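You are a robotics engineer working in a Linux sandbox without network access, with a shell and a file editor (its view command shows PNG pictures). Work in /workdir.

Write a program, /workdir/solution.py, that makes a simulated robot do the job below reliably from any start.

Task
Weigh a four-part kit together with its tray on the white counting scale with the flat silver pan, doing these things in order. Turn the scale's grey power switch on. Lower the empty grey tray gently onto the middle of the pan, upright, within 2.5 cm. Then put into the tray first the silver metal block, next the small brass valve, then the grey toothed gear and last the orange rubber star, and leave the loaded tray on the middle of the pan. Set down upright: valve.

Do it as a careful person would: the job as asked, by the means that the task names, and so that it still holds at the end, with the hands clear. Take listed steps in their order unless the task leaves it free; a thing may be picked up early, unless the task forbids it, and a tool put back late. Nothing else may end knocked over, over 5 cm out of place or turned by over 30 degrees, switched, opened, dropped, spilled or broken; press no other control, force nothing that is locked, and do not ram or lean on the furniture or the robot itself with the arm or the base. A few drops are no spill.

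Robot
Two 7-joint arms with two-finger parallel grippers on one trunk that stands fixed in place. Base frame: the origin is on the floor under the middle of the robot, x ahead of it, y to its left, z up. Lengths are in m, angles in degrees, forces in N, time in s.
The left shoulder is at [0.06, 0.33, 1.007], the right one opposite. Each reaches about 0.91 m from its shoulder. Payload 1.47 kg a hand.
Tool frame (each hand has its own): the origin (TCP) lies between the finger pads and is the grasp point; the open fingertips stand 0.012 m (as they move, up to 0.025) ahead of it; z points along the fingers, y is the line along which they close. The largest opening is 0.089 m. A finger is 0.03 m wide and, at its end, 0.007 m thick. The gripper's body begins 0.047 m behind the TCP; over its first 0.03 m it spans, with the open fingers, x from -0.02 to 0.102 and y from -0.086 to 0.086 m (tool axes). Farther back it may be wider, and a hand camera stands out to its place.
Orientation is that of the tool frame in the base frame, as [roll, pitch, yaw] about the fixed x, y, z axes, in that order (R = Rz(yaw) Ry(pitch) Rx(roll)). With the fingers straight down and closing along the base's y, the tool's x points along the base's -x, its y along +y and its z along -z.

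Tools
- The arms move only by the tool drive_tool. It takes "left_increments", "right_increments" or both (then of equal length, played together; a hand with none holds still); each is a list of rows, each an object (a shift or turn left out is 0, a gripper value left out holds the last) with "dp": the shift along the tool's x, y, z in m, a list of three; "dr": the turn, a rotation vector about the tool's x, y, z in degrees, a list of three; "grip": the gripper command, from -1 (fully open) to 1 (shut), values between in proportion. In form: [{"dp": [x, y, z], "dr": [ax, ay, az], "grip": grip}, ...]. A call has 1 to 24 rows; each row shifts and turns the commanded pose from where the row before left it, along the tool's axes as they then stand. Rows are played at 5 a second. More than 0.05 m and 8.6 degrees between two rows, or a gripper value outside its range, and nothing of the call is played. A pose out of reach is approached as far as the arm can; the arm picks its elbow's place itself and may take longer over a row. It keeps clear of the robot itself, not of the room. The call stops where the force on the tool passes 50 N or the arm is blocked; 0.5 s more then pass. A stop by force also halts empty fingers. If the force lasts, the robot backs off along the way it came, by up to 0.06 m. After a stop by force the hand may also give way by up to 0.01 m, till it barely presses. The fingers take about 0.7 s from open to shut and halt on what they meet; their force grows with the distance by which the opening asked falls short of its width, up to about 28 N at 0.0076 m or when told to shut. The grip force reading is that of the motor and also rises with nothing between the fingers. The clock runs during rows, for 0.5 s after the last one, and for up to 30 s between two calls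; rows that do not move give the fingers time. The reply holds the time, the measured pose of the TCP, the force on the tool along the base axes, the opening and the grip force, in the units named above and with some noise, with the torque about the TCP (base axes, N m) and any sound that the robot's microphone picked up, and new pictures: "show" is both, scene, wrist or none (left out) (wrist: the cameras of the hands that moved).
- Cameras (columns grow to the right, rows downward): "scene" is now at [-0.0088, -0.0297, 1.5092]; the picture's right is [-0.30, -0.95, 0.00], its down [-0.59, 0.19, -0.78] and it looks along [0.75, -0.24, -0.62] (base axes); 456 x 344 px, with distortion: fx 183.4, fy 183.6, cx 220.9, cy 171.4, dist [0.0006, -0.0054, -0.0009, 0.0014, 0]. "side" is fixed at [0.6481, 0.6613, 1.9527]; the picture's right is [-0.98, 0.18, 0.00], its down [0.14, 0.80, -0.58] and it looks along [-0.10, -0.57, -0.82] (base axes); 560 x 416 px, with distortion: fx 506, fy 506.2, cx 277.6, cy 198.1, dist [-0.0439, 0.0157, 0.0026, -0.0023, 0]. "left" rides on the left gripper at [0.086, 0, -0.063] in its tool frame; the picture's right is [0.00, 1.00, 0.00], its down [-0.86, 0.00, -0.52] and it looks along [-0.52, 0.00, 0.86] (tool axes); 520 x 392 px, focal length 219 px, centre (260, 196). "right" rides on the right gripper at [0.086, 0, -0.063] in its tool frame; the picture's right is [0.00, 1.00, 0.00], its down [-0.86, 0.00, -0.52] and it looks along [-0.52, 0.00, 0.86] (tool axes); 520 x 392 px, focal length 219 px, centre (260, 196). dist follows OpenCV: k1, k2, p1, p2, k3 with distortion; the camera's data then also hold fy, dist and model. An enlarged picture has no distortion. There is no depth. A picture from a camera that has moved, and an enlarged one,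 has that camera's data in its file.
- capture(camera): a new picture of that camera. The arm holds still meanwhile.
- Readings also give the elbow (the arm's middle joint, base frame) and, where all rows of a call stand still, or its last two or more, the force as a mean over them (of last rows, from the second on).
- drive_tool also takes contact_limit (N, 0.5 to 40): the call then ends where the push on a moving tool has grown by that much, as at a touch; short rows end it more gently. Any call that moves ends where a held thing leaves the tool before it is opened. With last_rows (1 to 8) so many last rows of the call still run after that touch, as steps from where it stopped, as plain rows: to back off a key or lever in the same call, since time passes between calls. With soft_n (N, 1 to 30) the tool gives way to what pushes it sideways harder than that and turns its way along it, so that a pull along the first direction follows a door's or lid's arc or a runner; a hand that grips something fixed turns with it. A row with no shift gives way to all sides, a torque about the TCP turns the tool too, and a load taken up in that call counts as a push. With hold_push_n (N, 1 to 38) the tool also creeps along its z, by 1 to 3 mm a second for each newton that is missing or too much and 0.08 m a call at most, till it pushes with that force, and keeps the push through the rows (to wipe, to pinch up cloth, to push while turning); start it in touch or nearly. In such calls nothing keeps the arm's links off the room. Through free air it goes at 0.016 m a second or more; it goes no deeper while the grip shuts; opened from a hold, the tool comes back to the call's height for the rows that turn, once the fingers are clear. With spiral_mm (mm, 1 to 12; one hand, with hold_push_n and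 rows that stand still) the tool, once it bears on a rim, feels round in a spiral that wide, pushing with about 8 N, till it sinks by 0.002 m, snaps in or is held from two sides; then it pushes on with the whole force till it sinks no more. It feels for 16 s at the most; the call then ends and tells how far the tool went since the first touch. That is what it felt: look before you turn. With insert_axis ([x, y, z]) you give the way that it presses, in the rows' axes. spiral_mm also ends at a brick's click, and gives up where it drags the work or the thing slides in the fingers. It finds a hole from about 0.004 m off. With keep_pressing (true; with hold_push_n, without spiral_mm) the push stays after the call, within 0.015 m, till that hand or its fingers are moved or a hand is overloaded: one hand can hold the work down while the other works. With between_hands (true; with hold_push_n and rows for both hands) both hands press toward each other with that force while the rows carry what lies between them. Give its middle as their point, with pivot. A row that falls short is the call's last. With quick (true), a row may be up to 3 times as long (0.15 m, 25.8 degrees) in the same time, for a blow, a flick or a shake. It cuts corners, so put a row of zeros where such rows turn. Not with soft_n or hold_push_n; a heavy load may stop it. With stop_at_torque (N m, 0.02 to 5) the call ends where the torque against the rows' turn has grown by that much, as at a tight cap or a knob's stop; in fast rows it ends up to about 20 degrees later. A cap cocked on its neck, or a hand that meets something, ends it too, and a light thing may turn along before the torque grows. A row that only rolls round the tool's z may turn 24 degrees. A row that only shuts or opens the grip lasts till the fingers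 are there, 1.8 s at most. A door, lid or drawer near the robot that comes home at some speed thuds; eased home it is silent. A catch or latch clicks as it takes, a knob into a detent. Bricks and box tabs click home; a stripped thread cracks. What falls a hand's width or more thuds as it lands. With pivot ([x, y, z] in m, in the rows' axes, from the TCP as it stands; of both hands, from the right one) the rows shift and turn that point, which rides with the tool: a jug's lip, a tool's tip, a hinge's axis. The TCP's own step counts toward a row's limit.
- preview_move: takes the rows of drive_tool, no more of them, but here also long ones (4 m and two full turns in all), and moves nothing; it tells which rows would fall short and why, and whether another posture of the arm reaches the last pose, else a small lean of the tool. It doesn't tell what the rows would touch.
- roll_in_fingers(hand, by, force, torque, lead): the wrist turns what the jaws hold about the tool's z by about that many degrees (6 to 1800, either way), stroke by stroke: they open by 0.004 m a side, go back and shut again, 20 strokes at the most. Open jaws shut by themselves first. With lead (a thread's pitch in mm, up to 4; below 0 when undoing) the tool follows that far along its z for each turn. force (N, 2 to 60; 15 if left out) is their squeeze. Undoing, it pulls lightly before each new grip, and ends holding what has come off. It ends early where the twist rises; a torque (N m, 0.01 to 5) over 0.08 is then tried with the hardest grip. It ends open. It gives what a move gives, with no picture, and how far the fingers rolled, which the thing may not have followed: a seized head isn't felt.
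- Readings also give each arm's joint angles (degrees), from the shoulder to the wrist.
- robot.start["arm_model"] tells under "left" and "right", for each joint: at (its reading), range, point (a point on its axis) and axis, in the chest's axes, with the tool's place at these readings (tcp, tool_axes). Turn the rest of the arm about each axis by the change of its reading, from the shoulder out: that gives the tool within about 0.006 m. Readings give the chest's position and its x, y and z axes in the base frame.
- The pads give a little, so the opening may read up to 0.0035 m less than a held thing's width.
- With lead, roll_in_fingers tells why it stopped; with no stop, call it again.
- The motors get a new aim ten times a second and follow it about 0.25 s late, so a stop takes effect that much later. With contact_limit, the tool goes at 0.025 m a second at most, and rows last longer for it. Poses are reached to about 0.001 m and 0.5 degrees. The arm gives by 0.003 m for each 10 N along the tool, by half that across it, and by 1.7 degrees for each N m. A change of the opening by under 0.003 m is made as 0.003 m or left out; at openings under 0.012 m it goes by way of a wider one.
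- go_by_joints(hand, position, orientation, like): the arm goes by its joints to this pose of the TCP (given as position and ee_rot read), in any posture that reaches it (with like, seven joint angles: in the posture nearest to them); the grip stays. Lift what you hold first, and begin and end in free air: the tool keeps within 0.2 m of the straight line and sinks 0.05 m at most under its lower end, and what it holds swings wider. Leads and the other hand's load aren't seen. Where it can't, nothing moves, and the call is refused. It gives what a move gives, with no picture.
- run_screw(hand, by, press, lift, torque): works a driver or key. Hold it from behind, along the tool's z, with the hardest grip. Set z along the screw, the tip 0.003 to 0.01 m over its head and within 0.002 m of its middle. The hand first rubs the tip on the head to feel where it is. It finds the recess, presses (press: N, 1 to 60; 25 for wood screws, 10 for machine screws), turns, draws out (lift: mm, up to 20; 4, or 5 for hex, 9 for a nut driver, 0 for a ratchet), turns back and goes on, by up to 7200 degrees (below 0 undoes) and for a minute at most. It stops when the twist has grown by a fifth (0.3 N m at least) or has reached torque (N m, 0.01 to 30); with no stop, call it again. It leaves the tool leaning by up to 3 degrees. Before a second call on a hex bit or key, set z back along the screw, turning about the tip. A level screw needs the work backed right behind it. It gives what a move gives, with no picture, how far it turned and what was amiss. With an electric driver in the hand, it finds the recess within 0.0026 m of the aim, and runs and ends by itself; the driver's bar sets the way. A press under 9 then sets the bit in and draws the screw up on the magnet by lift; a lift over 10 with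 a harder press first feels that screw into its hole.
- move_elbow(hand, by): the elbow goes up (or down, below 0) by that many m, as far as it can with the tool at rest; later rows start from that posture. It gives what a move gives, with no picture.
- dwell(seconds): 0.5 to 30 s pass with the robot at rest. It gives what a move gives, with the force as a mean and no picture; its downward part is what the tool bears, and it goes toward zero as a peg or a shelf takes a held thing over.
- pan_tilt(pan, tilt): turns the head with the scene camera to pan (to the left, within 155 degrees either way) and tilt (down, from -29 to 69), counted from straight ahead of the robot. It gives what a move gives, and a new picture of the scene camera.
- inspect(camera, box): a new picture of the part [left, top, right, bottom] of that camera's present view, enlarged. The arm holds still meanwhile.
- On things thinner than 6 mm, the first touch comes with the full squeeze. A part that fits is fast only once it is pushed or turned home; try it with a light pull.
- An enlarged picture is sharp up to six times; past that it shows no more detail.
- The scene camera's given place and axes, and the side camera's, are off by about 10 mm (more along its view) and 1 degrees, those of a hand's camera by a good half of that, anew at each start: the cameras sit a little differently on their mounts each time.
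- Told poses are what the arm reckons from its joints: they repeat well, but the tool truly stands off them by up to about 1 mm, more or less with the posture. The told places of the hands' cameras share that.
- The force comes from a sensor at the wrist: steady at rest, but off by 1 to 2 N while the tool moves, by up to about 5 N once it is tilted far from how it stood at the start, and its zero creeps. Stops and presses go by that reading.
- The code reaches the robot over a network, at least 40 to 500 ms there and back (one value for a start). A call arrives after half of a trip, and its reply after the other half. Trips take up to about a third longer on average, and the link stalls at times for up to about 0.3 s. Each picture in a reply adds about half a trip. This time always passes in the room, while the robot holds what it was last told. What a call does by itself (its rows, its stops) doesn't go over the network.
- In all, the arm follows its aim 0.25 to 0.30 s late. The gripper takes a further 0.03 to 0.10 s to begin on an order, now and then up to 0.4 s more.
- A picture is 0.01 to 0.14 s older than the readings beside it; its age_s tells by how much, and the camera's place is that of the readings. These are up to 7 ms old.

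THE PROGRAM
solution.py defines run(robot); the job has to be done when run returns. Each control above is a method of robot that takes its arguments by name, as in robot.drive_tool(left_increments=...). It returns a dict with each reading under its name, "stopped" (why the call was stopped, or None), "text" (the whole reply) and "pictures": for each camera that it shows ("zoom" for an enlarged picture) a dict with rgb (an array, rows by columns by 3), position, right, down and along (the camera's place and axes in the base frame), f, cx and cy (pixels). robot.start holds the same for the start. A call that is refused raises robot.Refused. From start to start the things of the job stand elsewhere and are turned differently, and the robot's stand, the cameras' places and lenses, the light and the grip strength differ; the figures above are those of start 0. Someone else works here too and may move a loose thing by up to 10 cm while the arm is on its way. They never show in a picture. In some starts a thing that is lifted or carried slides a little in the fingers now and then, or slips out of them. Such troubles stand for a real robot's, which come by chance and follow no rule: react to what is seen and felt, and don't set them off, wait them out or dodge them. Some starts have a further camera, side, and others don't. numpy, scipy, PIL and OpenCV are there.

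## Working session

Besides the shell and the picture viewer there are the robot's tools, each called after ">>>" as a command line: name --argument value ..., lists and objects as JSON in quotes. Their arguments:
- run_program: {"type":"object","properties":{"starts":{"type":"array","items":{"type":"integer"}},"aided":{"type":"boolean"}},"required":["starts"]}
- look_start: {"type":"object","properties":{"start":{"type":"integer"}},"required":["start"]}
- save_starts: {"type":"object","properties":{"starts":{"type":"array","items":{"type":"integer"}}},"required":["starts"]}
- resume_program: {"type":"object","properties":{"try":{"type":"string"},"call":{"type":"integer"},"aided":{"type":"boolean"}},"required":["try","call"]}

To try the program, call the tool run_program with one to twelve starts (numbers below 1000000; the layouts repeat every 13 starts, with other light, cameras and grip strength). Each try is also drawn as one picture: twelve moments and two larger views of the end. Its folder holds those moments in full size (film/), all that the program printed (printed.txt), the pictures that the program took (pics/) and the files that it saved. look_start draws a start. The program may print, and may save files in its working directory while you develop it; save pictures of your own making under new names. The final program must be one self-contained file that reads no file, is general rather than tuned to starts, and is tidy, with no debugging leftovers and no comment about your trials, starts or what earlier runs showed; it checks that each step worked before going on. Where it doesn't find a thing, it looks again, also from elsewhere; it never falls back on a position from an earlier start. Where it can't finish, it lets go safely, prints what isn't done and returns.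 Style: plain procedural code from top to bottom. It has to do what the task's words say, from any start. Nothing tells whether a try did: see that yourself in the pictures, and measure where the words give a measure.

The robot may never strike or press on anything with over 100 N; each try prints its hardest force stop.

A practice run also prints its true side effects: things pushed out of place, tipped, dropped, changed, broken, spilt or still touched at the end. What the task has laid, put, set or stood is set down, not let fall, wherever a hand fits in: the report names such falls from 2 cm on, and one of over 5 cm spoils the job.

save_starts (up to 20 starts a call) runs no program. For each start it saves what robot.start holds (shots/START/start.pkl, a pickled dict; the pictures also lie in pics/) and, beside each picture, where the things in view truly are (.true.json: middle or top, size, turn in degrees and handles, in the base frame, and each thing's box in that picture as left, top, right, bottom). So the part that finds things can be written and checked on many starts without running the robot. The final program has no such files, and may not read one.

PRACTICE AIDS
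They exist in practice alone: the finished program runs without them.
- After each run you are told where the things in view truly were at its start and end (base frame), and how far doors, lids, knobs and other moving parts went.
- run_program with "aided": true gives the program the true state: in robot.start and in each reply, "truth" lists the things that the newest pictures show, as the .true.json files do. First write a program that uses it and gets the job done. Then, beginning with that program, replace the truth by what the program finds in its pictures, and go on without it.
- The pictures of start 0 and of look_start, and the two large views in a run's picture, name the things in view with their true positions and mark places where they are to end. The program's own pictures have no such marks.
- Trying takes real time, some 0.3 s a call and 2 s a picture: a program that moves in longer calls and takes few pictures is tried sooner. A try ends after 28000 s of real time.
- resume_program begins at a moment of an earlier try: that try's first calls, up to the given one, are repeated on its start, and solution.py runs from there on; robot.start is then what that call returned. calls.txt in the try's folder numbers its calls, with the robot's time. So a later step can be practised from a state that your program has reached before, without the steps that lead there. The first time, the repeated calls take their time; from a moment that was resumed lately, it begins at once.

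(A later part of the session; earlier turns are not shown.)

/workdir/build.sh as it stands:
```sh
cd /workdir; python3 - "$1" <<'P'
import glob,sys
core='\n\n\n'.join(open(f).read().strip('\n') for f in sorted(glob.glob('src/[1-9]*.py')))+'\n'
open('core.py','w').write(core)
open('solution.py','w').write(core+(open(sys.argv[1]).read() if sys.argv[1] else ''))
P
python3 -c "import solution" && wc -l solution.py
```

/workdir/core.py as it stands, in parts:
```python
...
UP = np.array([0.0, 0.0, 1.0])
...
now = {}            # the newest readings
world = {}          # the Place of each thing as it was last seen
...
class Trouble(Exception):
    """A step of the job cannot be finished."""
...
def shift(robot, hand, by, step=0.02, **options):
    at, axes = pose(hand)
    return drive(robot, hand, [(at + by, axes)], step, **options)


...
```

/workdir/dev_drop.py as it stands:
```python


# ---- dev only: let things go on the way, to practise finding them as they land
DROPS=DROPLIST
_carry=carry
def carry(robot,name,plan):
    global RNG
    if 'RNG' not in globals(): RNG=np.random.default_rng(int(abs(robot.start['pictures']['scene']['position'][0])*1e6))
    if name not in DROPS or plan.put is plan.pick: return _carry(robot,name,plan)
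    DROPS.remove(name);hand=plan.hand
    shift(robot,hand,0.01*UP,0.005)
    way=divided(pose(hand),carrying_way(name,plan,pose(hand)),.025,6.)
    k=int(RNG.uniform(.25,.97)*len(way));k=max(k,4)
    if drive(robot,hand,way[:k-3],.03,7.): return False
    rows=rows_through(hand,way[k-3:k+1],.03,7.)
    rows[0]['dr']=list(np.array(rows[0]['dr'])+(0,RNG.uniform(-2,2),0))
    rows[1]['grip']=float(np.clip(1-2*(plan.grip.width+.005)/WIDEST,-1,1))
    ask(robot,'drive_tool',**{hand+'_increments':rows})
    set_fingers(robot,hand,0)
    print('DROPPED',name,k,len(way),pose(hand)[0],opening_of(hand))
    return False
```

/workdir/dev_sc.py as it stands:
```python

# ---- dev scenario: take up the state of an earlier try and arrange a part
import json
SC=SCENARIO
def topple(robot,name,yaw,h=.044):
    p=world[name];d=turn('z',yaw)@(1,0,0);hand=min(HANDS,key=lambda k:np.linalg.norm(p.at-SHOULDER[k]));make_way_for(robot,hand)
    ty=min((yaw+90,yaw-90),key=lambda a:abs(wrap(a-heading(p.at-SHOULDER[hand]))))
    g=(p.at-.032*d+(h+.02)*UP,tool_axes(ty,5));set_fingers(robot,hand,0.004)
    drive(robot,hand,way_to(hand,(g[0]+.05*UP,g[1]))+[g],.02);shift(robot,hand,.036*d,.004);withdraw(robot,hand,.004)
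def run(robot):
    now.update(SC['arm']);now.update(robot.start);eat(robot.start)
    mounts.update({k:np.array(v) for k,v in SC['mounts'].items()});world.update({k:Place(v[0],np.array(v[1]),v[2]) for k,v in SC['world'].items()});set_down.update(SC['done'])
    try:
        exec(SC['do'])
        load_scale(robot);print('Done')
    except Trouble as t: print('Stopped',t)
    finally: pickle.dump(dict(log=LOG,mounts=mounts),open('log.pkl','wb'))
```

View /tmp/sheet.png

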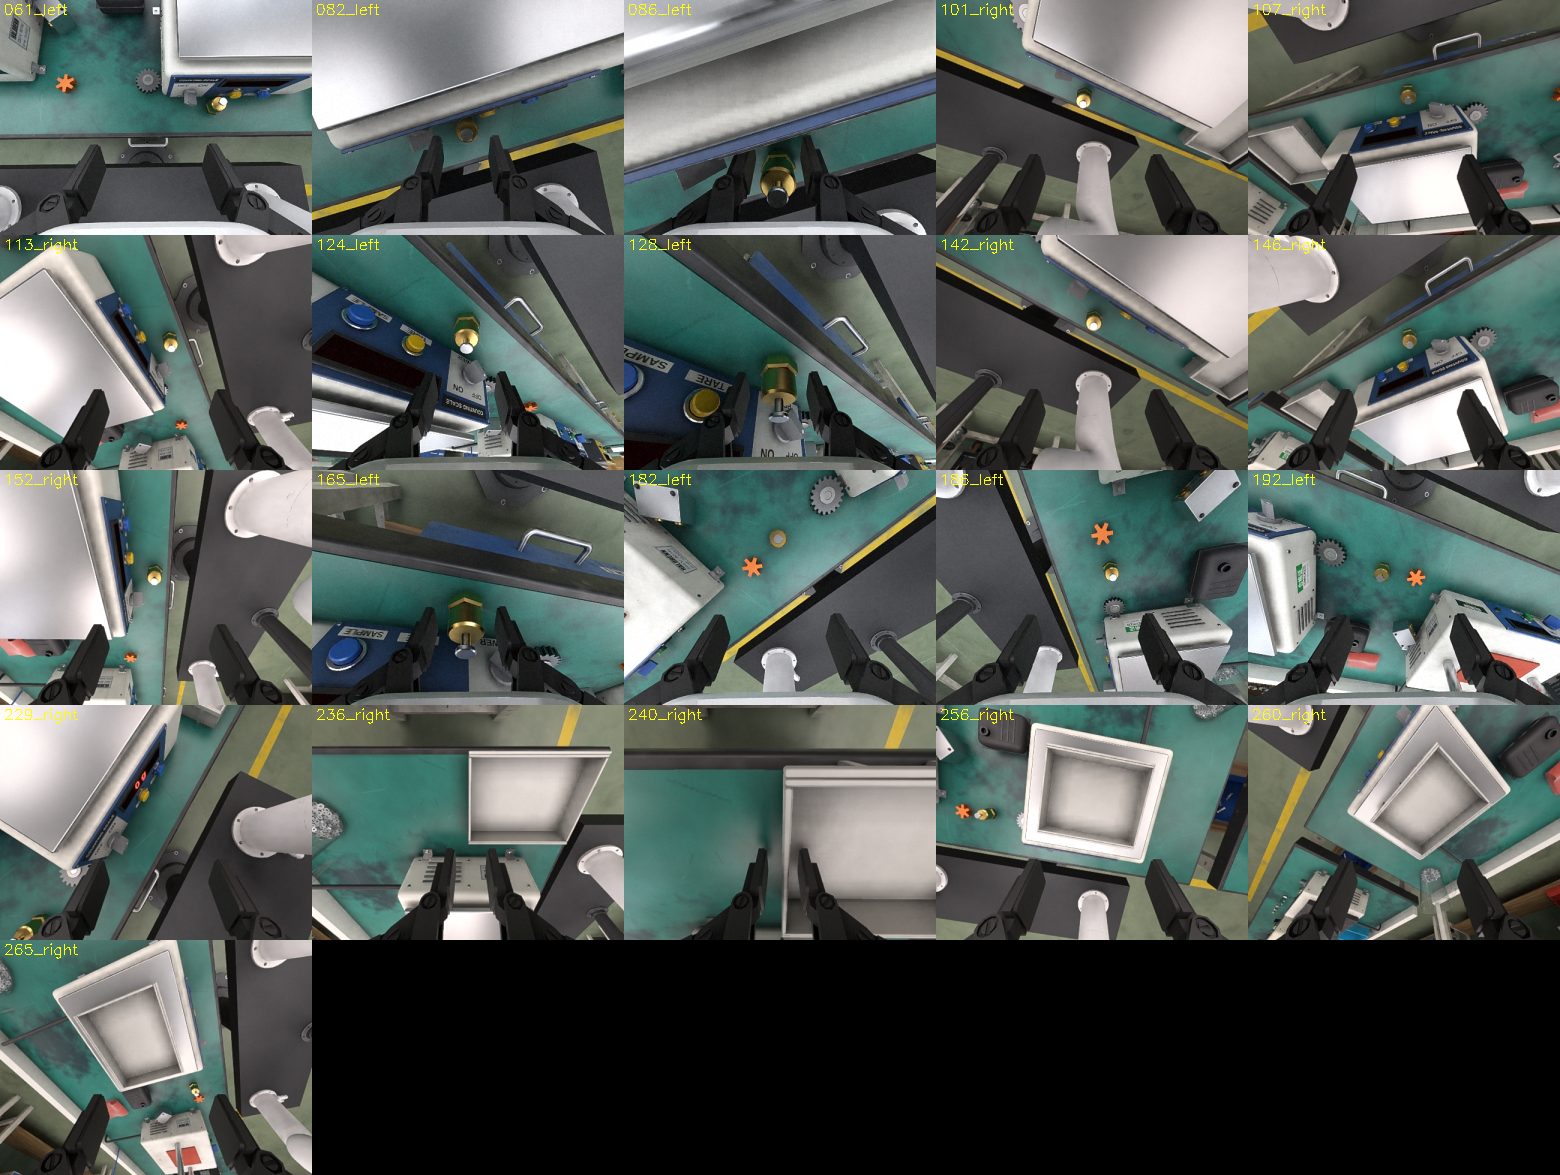

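```bash
cd /workdir && cp solution.py final_039.py && cp -r src src_039 && cat sc2.py && cat dev_log.py | head -80
```

```text
# sc2.py run clock n_done "code" [drops]: scenario from the first picture at/after clock; prints the call to resume from
import sys,pickle,os
run,clock,n,code=sys.argv[1],float(sys.argv[2]),int(sys.argv[3]),sys.argv[4]
names=['tray','block','valve','gear','star'];D=pickle.load(open('runs/%s/log.pkl'%run,'rb'))
e=next(e for e in D['log'] if e['clock']>=clock-.01)
call=[int(l.split()[0]) for l in open('runs/%s/calls.txt'%run) if l[0].isdigit() and float(l.split()[1])<=e['clock']+.01][-1]
S=dict(mounts={k:v.tolist() for k,v in D['mounts'].items()},world={k:(v[0],v[1].tolist(),float(v[2])) for k,v in e['world'].items()},done=names[:n],do=code,arm={k:v for k,v in pickle.load(open('shots/0/start.pkl','rb')).items() if k in('arm_model','chest position')})
drop='\nDROPLIST=%s\n'%sys.argv[5]+open('dev_drop.py').read().replace("robot.start['pictures']['scene']['position'][0]","now['clock']") if len(sys.argv)>5 else ''
open('/tmp/tail.py','w').write(open('dev_log.py').read()+drop+'\nSCENARIO=%r\n'%S+open('dev_sc.py').read())
os.system('sh build.sh /tmp/tail.py');print('call',call,'clock',e['clock'],list(e['world']))


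# ---- dev only: logging against the truth (the truth is not used for control)
import pickle,time,builtins,sys
TRUE={};LOG=[];TILT={}
def print(*a):
    with open('dev.txt','a') as f: builtins.print(*a,file=f)
NAMES={'valve block':'block','poppet valve':'valve','hardened pump gear':'gear','coupling spider':'star','counting tray':'tray'}
def eat(r):
    for t in r.get('truth') or []:
        n=NAMES.get(t['name'])
        if n and 'centre' in t:
            TRUE[n]=Place(n,np.array(t['centre'][:2]+[t['foot_top_z'][0]]),t['yaw']+{'tray':90,'star':9}.get(n,0));TILT[n]=t['tilt']
        if t['name']=='scale pan' and 'top' in t:
            s=TRUE['scale']=Place('scale',np.array(t['top'][:2]+[.8]),t['yaw']+90)
            TRUE['tester']=Place('tester',on(s,(.04,.66,0)),s.yaw)
def off(p,n=None):
    t=TRUE.get(n or p.shape)
    if not t: return str(within(world['scale'],p.at).round(3))+' %.0f'%p.yaw
    rep=SHAPES[p.shape]['repeat'] or 1e-9
    return '%.0f,%.0f,%.0f/%.0f'%(*(1000*(p.at-t.at)),(p.yaw-t.yaw+rep/2)%rep-rep/2)+(' TILT %d'%TILT[n] if TILT.get(n,0)>3 else '')
_ask=ask
def ask(robot,control,**a):
    r=_ask(robot,control,**a)
    if r['pictures']: eat(r)
    h=a.get('hand') or('left' if 'left_increments' in a else 'right')
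    if control in('drive_tool','go_by_joints','move_elbow'):
        with open('joints.txt','a') as f: builtins.print(r['clock'],h[0],control[0],np.round(r[h+'_position'],3),np.round(r[h+'_ee_rot']).astype(int),np.round(r[h+'_joint angles']).astype(int),np.round(r[h+'_elbow'],2),r[h+'_opening'],r[h+'_finger_force'],r[h+'_ft_force'],file=f)
    if control=='go_by_joints' or(control=='drive_tool' and 'out of reach' in r['text']): print('   ARM',r['clock'],control,h[0],np.round(r[h+'_joint angles']).astype(int),r[h+'_position'])
    heard=[l for l in r['text'].split('\n') if l.startswith('heard')]
    if r['stopped'] or heard:
        print('   stop',r['clock'],h[0],str(r['stopped']).split('hand):')[-1][:30],heard or '',r[h+'_position'],r[h+'_ft_force'],r[h+'_opening'])
    return r
_as_view=as_view
def as_view(p,c):
    v=_as_view(p,c);LOG.append(dict(view=v,clock=now['clock'],truth={k:tuple(x) for k,x in TRUE.items()},tilt=dict(TILT),world={k:tuple(x) for k,x in world.items()},tool=pose(c) if c in HANDS else None,opening=now.get(c+'_opening')));return v
SCORES=[]
_best_fit=best_fit
def best_fit(shape,views,middle,reach,step,yaws,allowed=None):
    r=_best_fit(shape,views,middle,reach,step,yaws,allowed)
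    if allowed: SCORES.append('%.2f'%r.score)
    return r
_locate=locate
def locate(name,views,around,reach=.13,unlikely=False):
    SCORES.clear();t=time.time();r=_locate(name,views,around,reach,unlikely)
    print('   see',now['clock'],name,len(views),' '.join(SCORES),(world[name].shape*(world[name].shape!=name)+' '+off(world[name],name)) if r else 'NOT FOUND','%.0fs'%(time.time()-t));return r
_fit_near=fit_near
def fit_near(p,views,reach):
    if sys._getframe(1).f_code.co_name=='<lambda>': return _fit_near(p,views,reach)
    r=_fit_near(p,views,reach);print('   near',now['clock'],p.shape,'%.2f'%r.score,'of %.2f'%np.mean([sampled(v,v['mask'],on(p,np.vstack([raised(edge_points(l,.002)[:,:2],h) for h,*l in SHAPES[p.shape]['outlines']]))).mean() for v in views]),'%.0fmm'%(1000*np.linalg.norm(r.place.at-p.at)));return r
_survey=survey
def survey(robot):
    _survey(robot);print('survey',[n+' '+off(world[n],n) for n in MACHINES])
_choose=choose_plan
def choose_plan(robot,name,aside):
    t=time.time();p,w=_choose(robot,name,aside)
    if p: print(now['clock'],name,p.hand,'cost %.1f open %.3f lean %.0f'%(p.cost,p.opening,np.degrees(np.arcsin(p.pick[1][2,0]))),'twist %.0f %.0f'%(twist(p.hand,*p.pick),twist(p.hand,*p.put)),within(world['scale'],p.goal.at).round(3),'%.1fs'%(time.time()-t))
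    else: print(name,'no plan')
    return p,w
_pick=pick_up
def pick_up(robot,name,plan):
    r=_pick(robot,name,plan);print('   grip',r,opening_of(plan.hand),now[plan.hand+'_finger_force'],'put z %.4f'%plan.put[0][2]);return r
_run=run
def run(robot):
    now.update(robot.start);eat(robot.start)
    try:_run(robot)
    finally:
        print('mounts',{k:(v*[1000,1000,1000,57.3,57.3,57.3]).round(1).tolist() for k,v in mounts.items()})
        pickle.dump(dict(log=LOG,mounts=mounts),open('log.pkl','wb'))
def playable(robot, hand, poses):
    rows = rows_through(hand, poses, 2.0, 100.0)
    try: t=robot.preview_move(**{hand + "_increments": rows})["text"]
    except robot.Refused as e: print('   refused',len(rows),e);return False
    if "fall short" in t: print('   short',hand[0],len(rows),t[t.find('(row'):][:50].replace('\n',' '))
    return "fall short" not in t
```

```bash
cd /workdir && cat > /tmp/tail.py <<'E'


# ---- dev only: make the job give up while a thing is held
_carry = carry
def carry(robot, name, plan):
    if name == ("tray" if now["truth_pick"] else "block"):
        shift(robot, plan.hand, 0.06 * UP)
        raise Trouble("test of the safe stop")
    return _carry(robot, name, plan)
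_survey = survey
def survey(robot):
    _survey(robot)
    now["truth_pick"] = world["scale"].at[1] > -0.08
E
sh build.sh /tmp/tail.py
```

```text
1399 solution.py
```

>>> run_program --starts '[307,308]' --aided true

```text
start 307: the program ran to its end; ended at 214 s after 89 calls; force stops 0; side effects: none; picture: runs/040_start307/film.png
truly, at the start (base frame, m): counting scale power switch middle [0.476, 0.053, 0.843], turned to 0.0 degrees (shut 0.0, open 90.0); counting tray middle [0.646, -0.292, 0.82], turned -90.0 degrees; scale pan top [0.63, -0.05, 0.926], turned -90.0 degrees; valve block middle [0.482, 0.473, 0.822], turned -146.0 degrees; counting tray top [0.646, -0.292, 0.804], turned -90.0 degrees; poppet valve middle [0.542, 0.143, 0.82], turned 70.0 degrees; hardened pump gear middle [0.655, 0.262, 0.809], turned -170.0 degrees; coupling spider middle [0.565, 0.294, 0.807], turned 165.0 degrees; counting scale sample button middle [0.479, -0.105, 0.84], slid to -0.0 (shut 0.0, open 0.004); counting scale tare button middle [0.479, -0.045, 0.84], slid to -0.0 (shut 0.0, open 0.004); scale pan middle [0.63, -0.05, 0.921], slid to -0.0 (shut 0.0, open 0.005); poppet stem middle [0.542, 0.143, 0.854], slid to -0.0 (shut 0.0, open 0.008)
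truly, at the end (base frame, m): counting scale power switch middle [0.476, 0.054, 0.843], turned to 90.0 degrees (shut 0.0, open 90.0); counting tray middle [0.649, -0.291, 0.82], turned -90.0 degrees; scale pan top [0.63, -0.05, 0.926], turned -90.0 degrees; valve block middle [0.482, 0.473, 0.822], turned -146.0 degrees; counting tray top [0.649, -0.291, 0.804], turned -90.0 degrees; poppet valve middle [0.542, 0.143, 0.82], turned 70.0 degrees; hardened pump gear middle [0.655, 0.262, 0.809], turned -170.0 degrees; coupling spider middle [0.565, 0.294, 0.807], turned 165.0 degrees; length gauge probe middle [0.65, -0.77, 1.099], slid to 0.0 (shut 0.0, open 0.08); air decay tester sealing pad middle [0.67, 0.61, 1.06], slid to 0.0 (shut 0.0, open 0.08)
truly, parts that move: counting scale power switch turns from 0 (shut) to 90 (open) degrees: 0 at the start, 0 to 90 on the way, 90 at the end; counting scale sample button slides from 0 (shut) to 4 (open) mm: -0 at the start, -0 to -0 on the way, -0 at the end; counting scale tare button slides from 0 (shut) to 4 (open) mm: -0 at the start, -0 to -0 on the way, -0 at the end; scale pan slides from 0 (shut) to 5 (open) mm: -0 at the start, -0 to -0 on the way, -0 at the end; poppet stem slides from 0 (shut) to 8 (open) mm: -0 at the start, -0 to -0 on the way, -0 at the end; air decay tester sealing pad slides from 0 (shut) to 80 (open) mm: 0 at the start, 0 to 0 on the way, 0 at the end; length gauge power switch turns from 0 (shut) to 90 (open) degrees: 0 at the start, 0 to 0 on the way, 0 at the end; length gauge probe slides from 0 (shut) to 80 (open) mm: 0 at the start, 0 to 0 on the way, 0 at the end
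Stopped: test of the safe stop. Not done: tray, block, valve, gear, star.

start 308: the program ran to its end; ended at 298 s after 132 calls; force stops 0; side effects: none; picture: runs/040_start308/film.png
truly, at the start (base frame, m): counting scale power switch middle [0.476, 0.003, 0.843], turned to 0.0 degrees (shut 0.0, open 90.0); counting tray middle [0.72, -0.428, 0.82], turned -90.0 degrees; scale pan top [0.63, -0.1, 0.926], turned -90.0 degrees; valve block middle [0.576, 0.255, 0.822], turned -27.0 degrees; counting tray top [0.72, -0.428, 0.804], turned -90.0 degrees; poppet valve middle [0.412, 0.336, 0.82], turned -46.0 degrees; hardened pump gear middle [0.614, 0.127, 0.809], turned -157.0 degrees; coupling spider middle [0.665, 0.285, 0.807], turned -81.0 degrees; counting scale sample button middle [0.479, -0.155, 0.84], slid to -0.0 (shut 0.0, open 0.004); counting scale tare button middle [0.479, -0.095, 0.84], slid to -0.0 (shut 0.0, open 0.004); scale pan middle [0.63, -0.1, 0.921], slid to -0.0 (shut 0.0, open 0.005); poppet stem middle [0.412, 0.336, 0.854], slid to -0.0 (shut 0.0, open 0.008)
truly, at the end (base frame, m): counting scale power switch middle [0.476, 0.004, 0.843], turned to 89.4 degrees (shut 0.0, open 90.0); counting tray middle [0.632, -0.101, 0.946], turned 0.0 degrees; scale pan top [0.63, -0.1, 0.926], turned -90.0 degrees; valve block middle [0.552, 0.312, 0.822], turned -22.0 degrees; counting tray top [0.632, -0.101, 0.93], turned 0.0 degrees; poppet valve middle [0.412, 0.336, 0.82], turned -46.0 degrees; hardened pump gear middle [0.614, 0.127, 0.809], turned -157.0 degrees; coupling spider middle [0.665, 0.285, 0.807], turned -81.0 degrees; length gauge probe middle [0.65, -0.82, 1.099], slid to 0.0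 (shut 0.0, open 0.08); air decay tester sealing pad middle [0.67, 0.56, 1.06], slid to 0.0 (shut 0.0, open 0.08)
truly, parts that move: counting scale power switch turns from 0 (shut) to 90 (open) degrees: 0 at the start, 0 to 89.7 on the way, 89.4 at the end; counting scale sample button slides from 0 (shut) to 4 (open) mm: -0 at the start, -0 to -0 on the way, -0 at the end; counting scale tare button slides from 0 (shut) to 4 (open) mm: -0 at the start, -0 to -0 on the way, -0 at the end; scale pan slides from 0 (shut) to 5 (open) mm: -0 at the start, -0 to 0.1 on the way, 0.1 at the end; poppet stem slides from 0 (shut) to 8 (open) mm: -0 at the start, -0 to -0 on the way, -0 at the end; air decay tester sealing pad slides from 0 (shut) to 80 (open) mm: 0 at the start, 0 to 0 on the way, 0 at the end; length gauge power switch turns from 0 (shut) to 90 (open) degrees: 0 at the start, 0 to 0 on the way, 0 at the end; length gauge probe slides from 0 (shut) to 80 (open) mm: 0 at the start, 0 to 0 on the way, 0 at the end
Stopped: test of the safe stop. Not done: block, valve, gear, star.
```

```bash
cd /workdir && sh build.sh && cmp solution.py final_039.py && echo same
```

```text
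1386 solution.py
same
```

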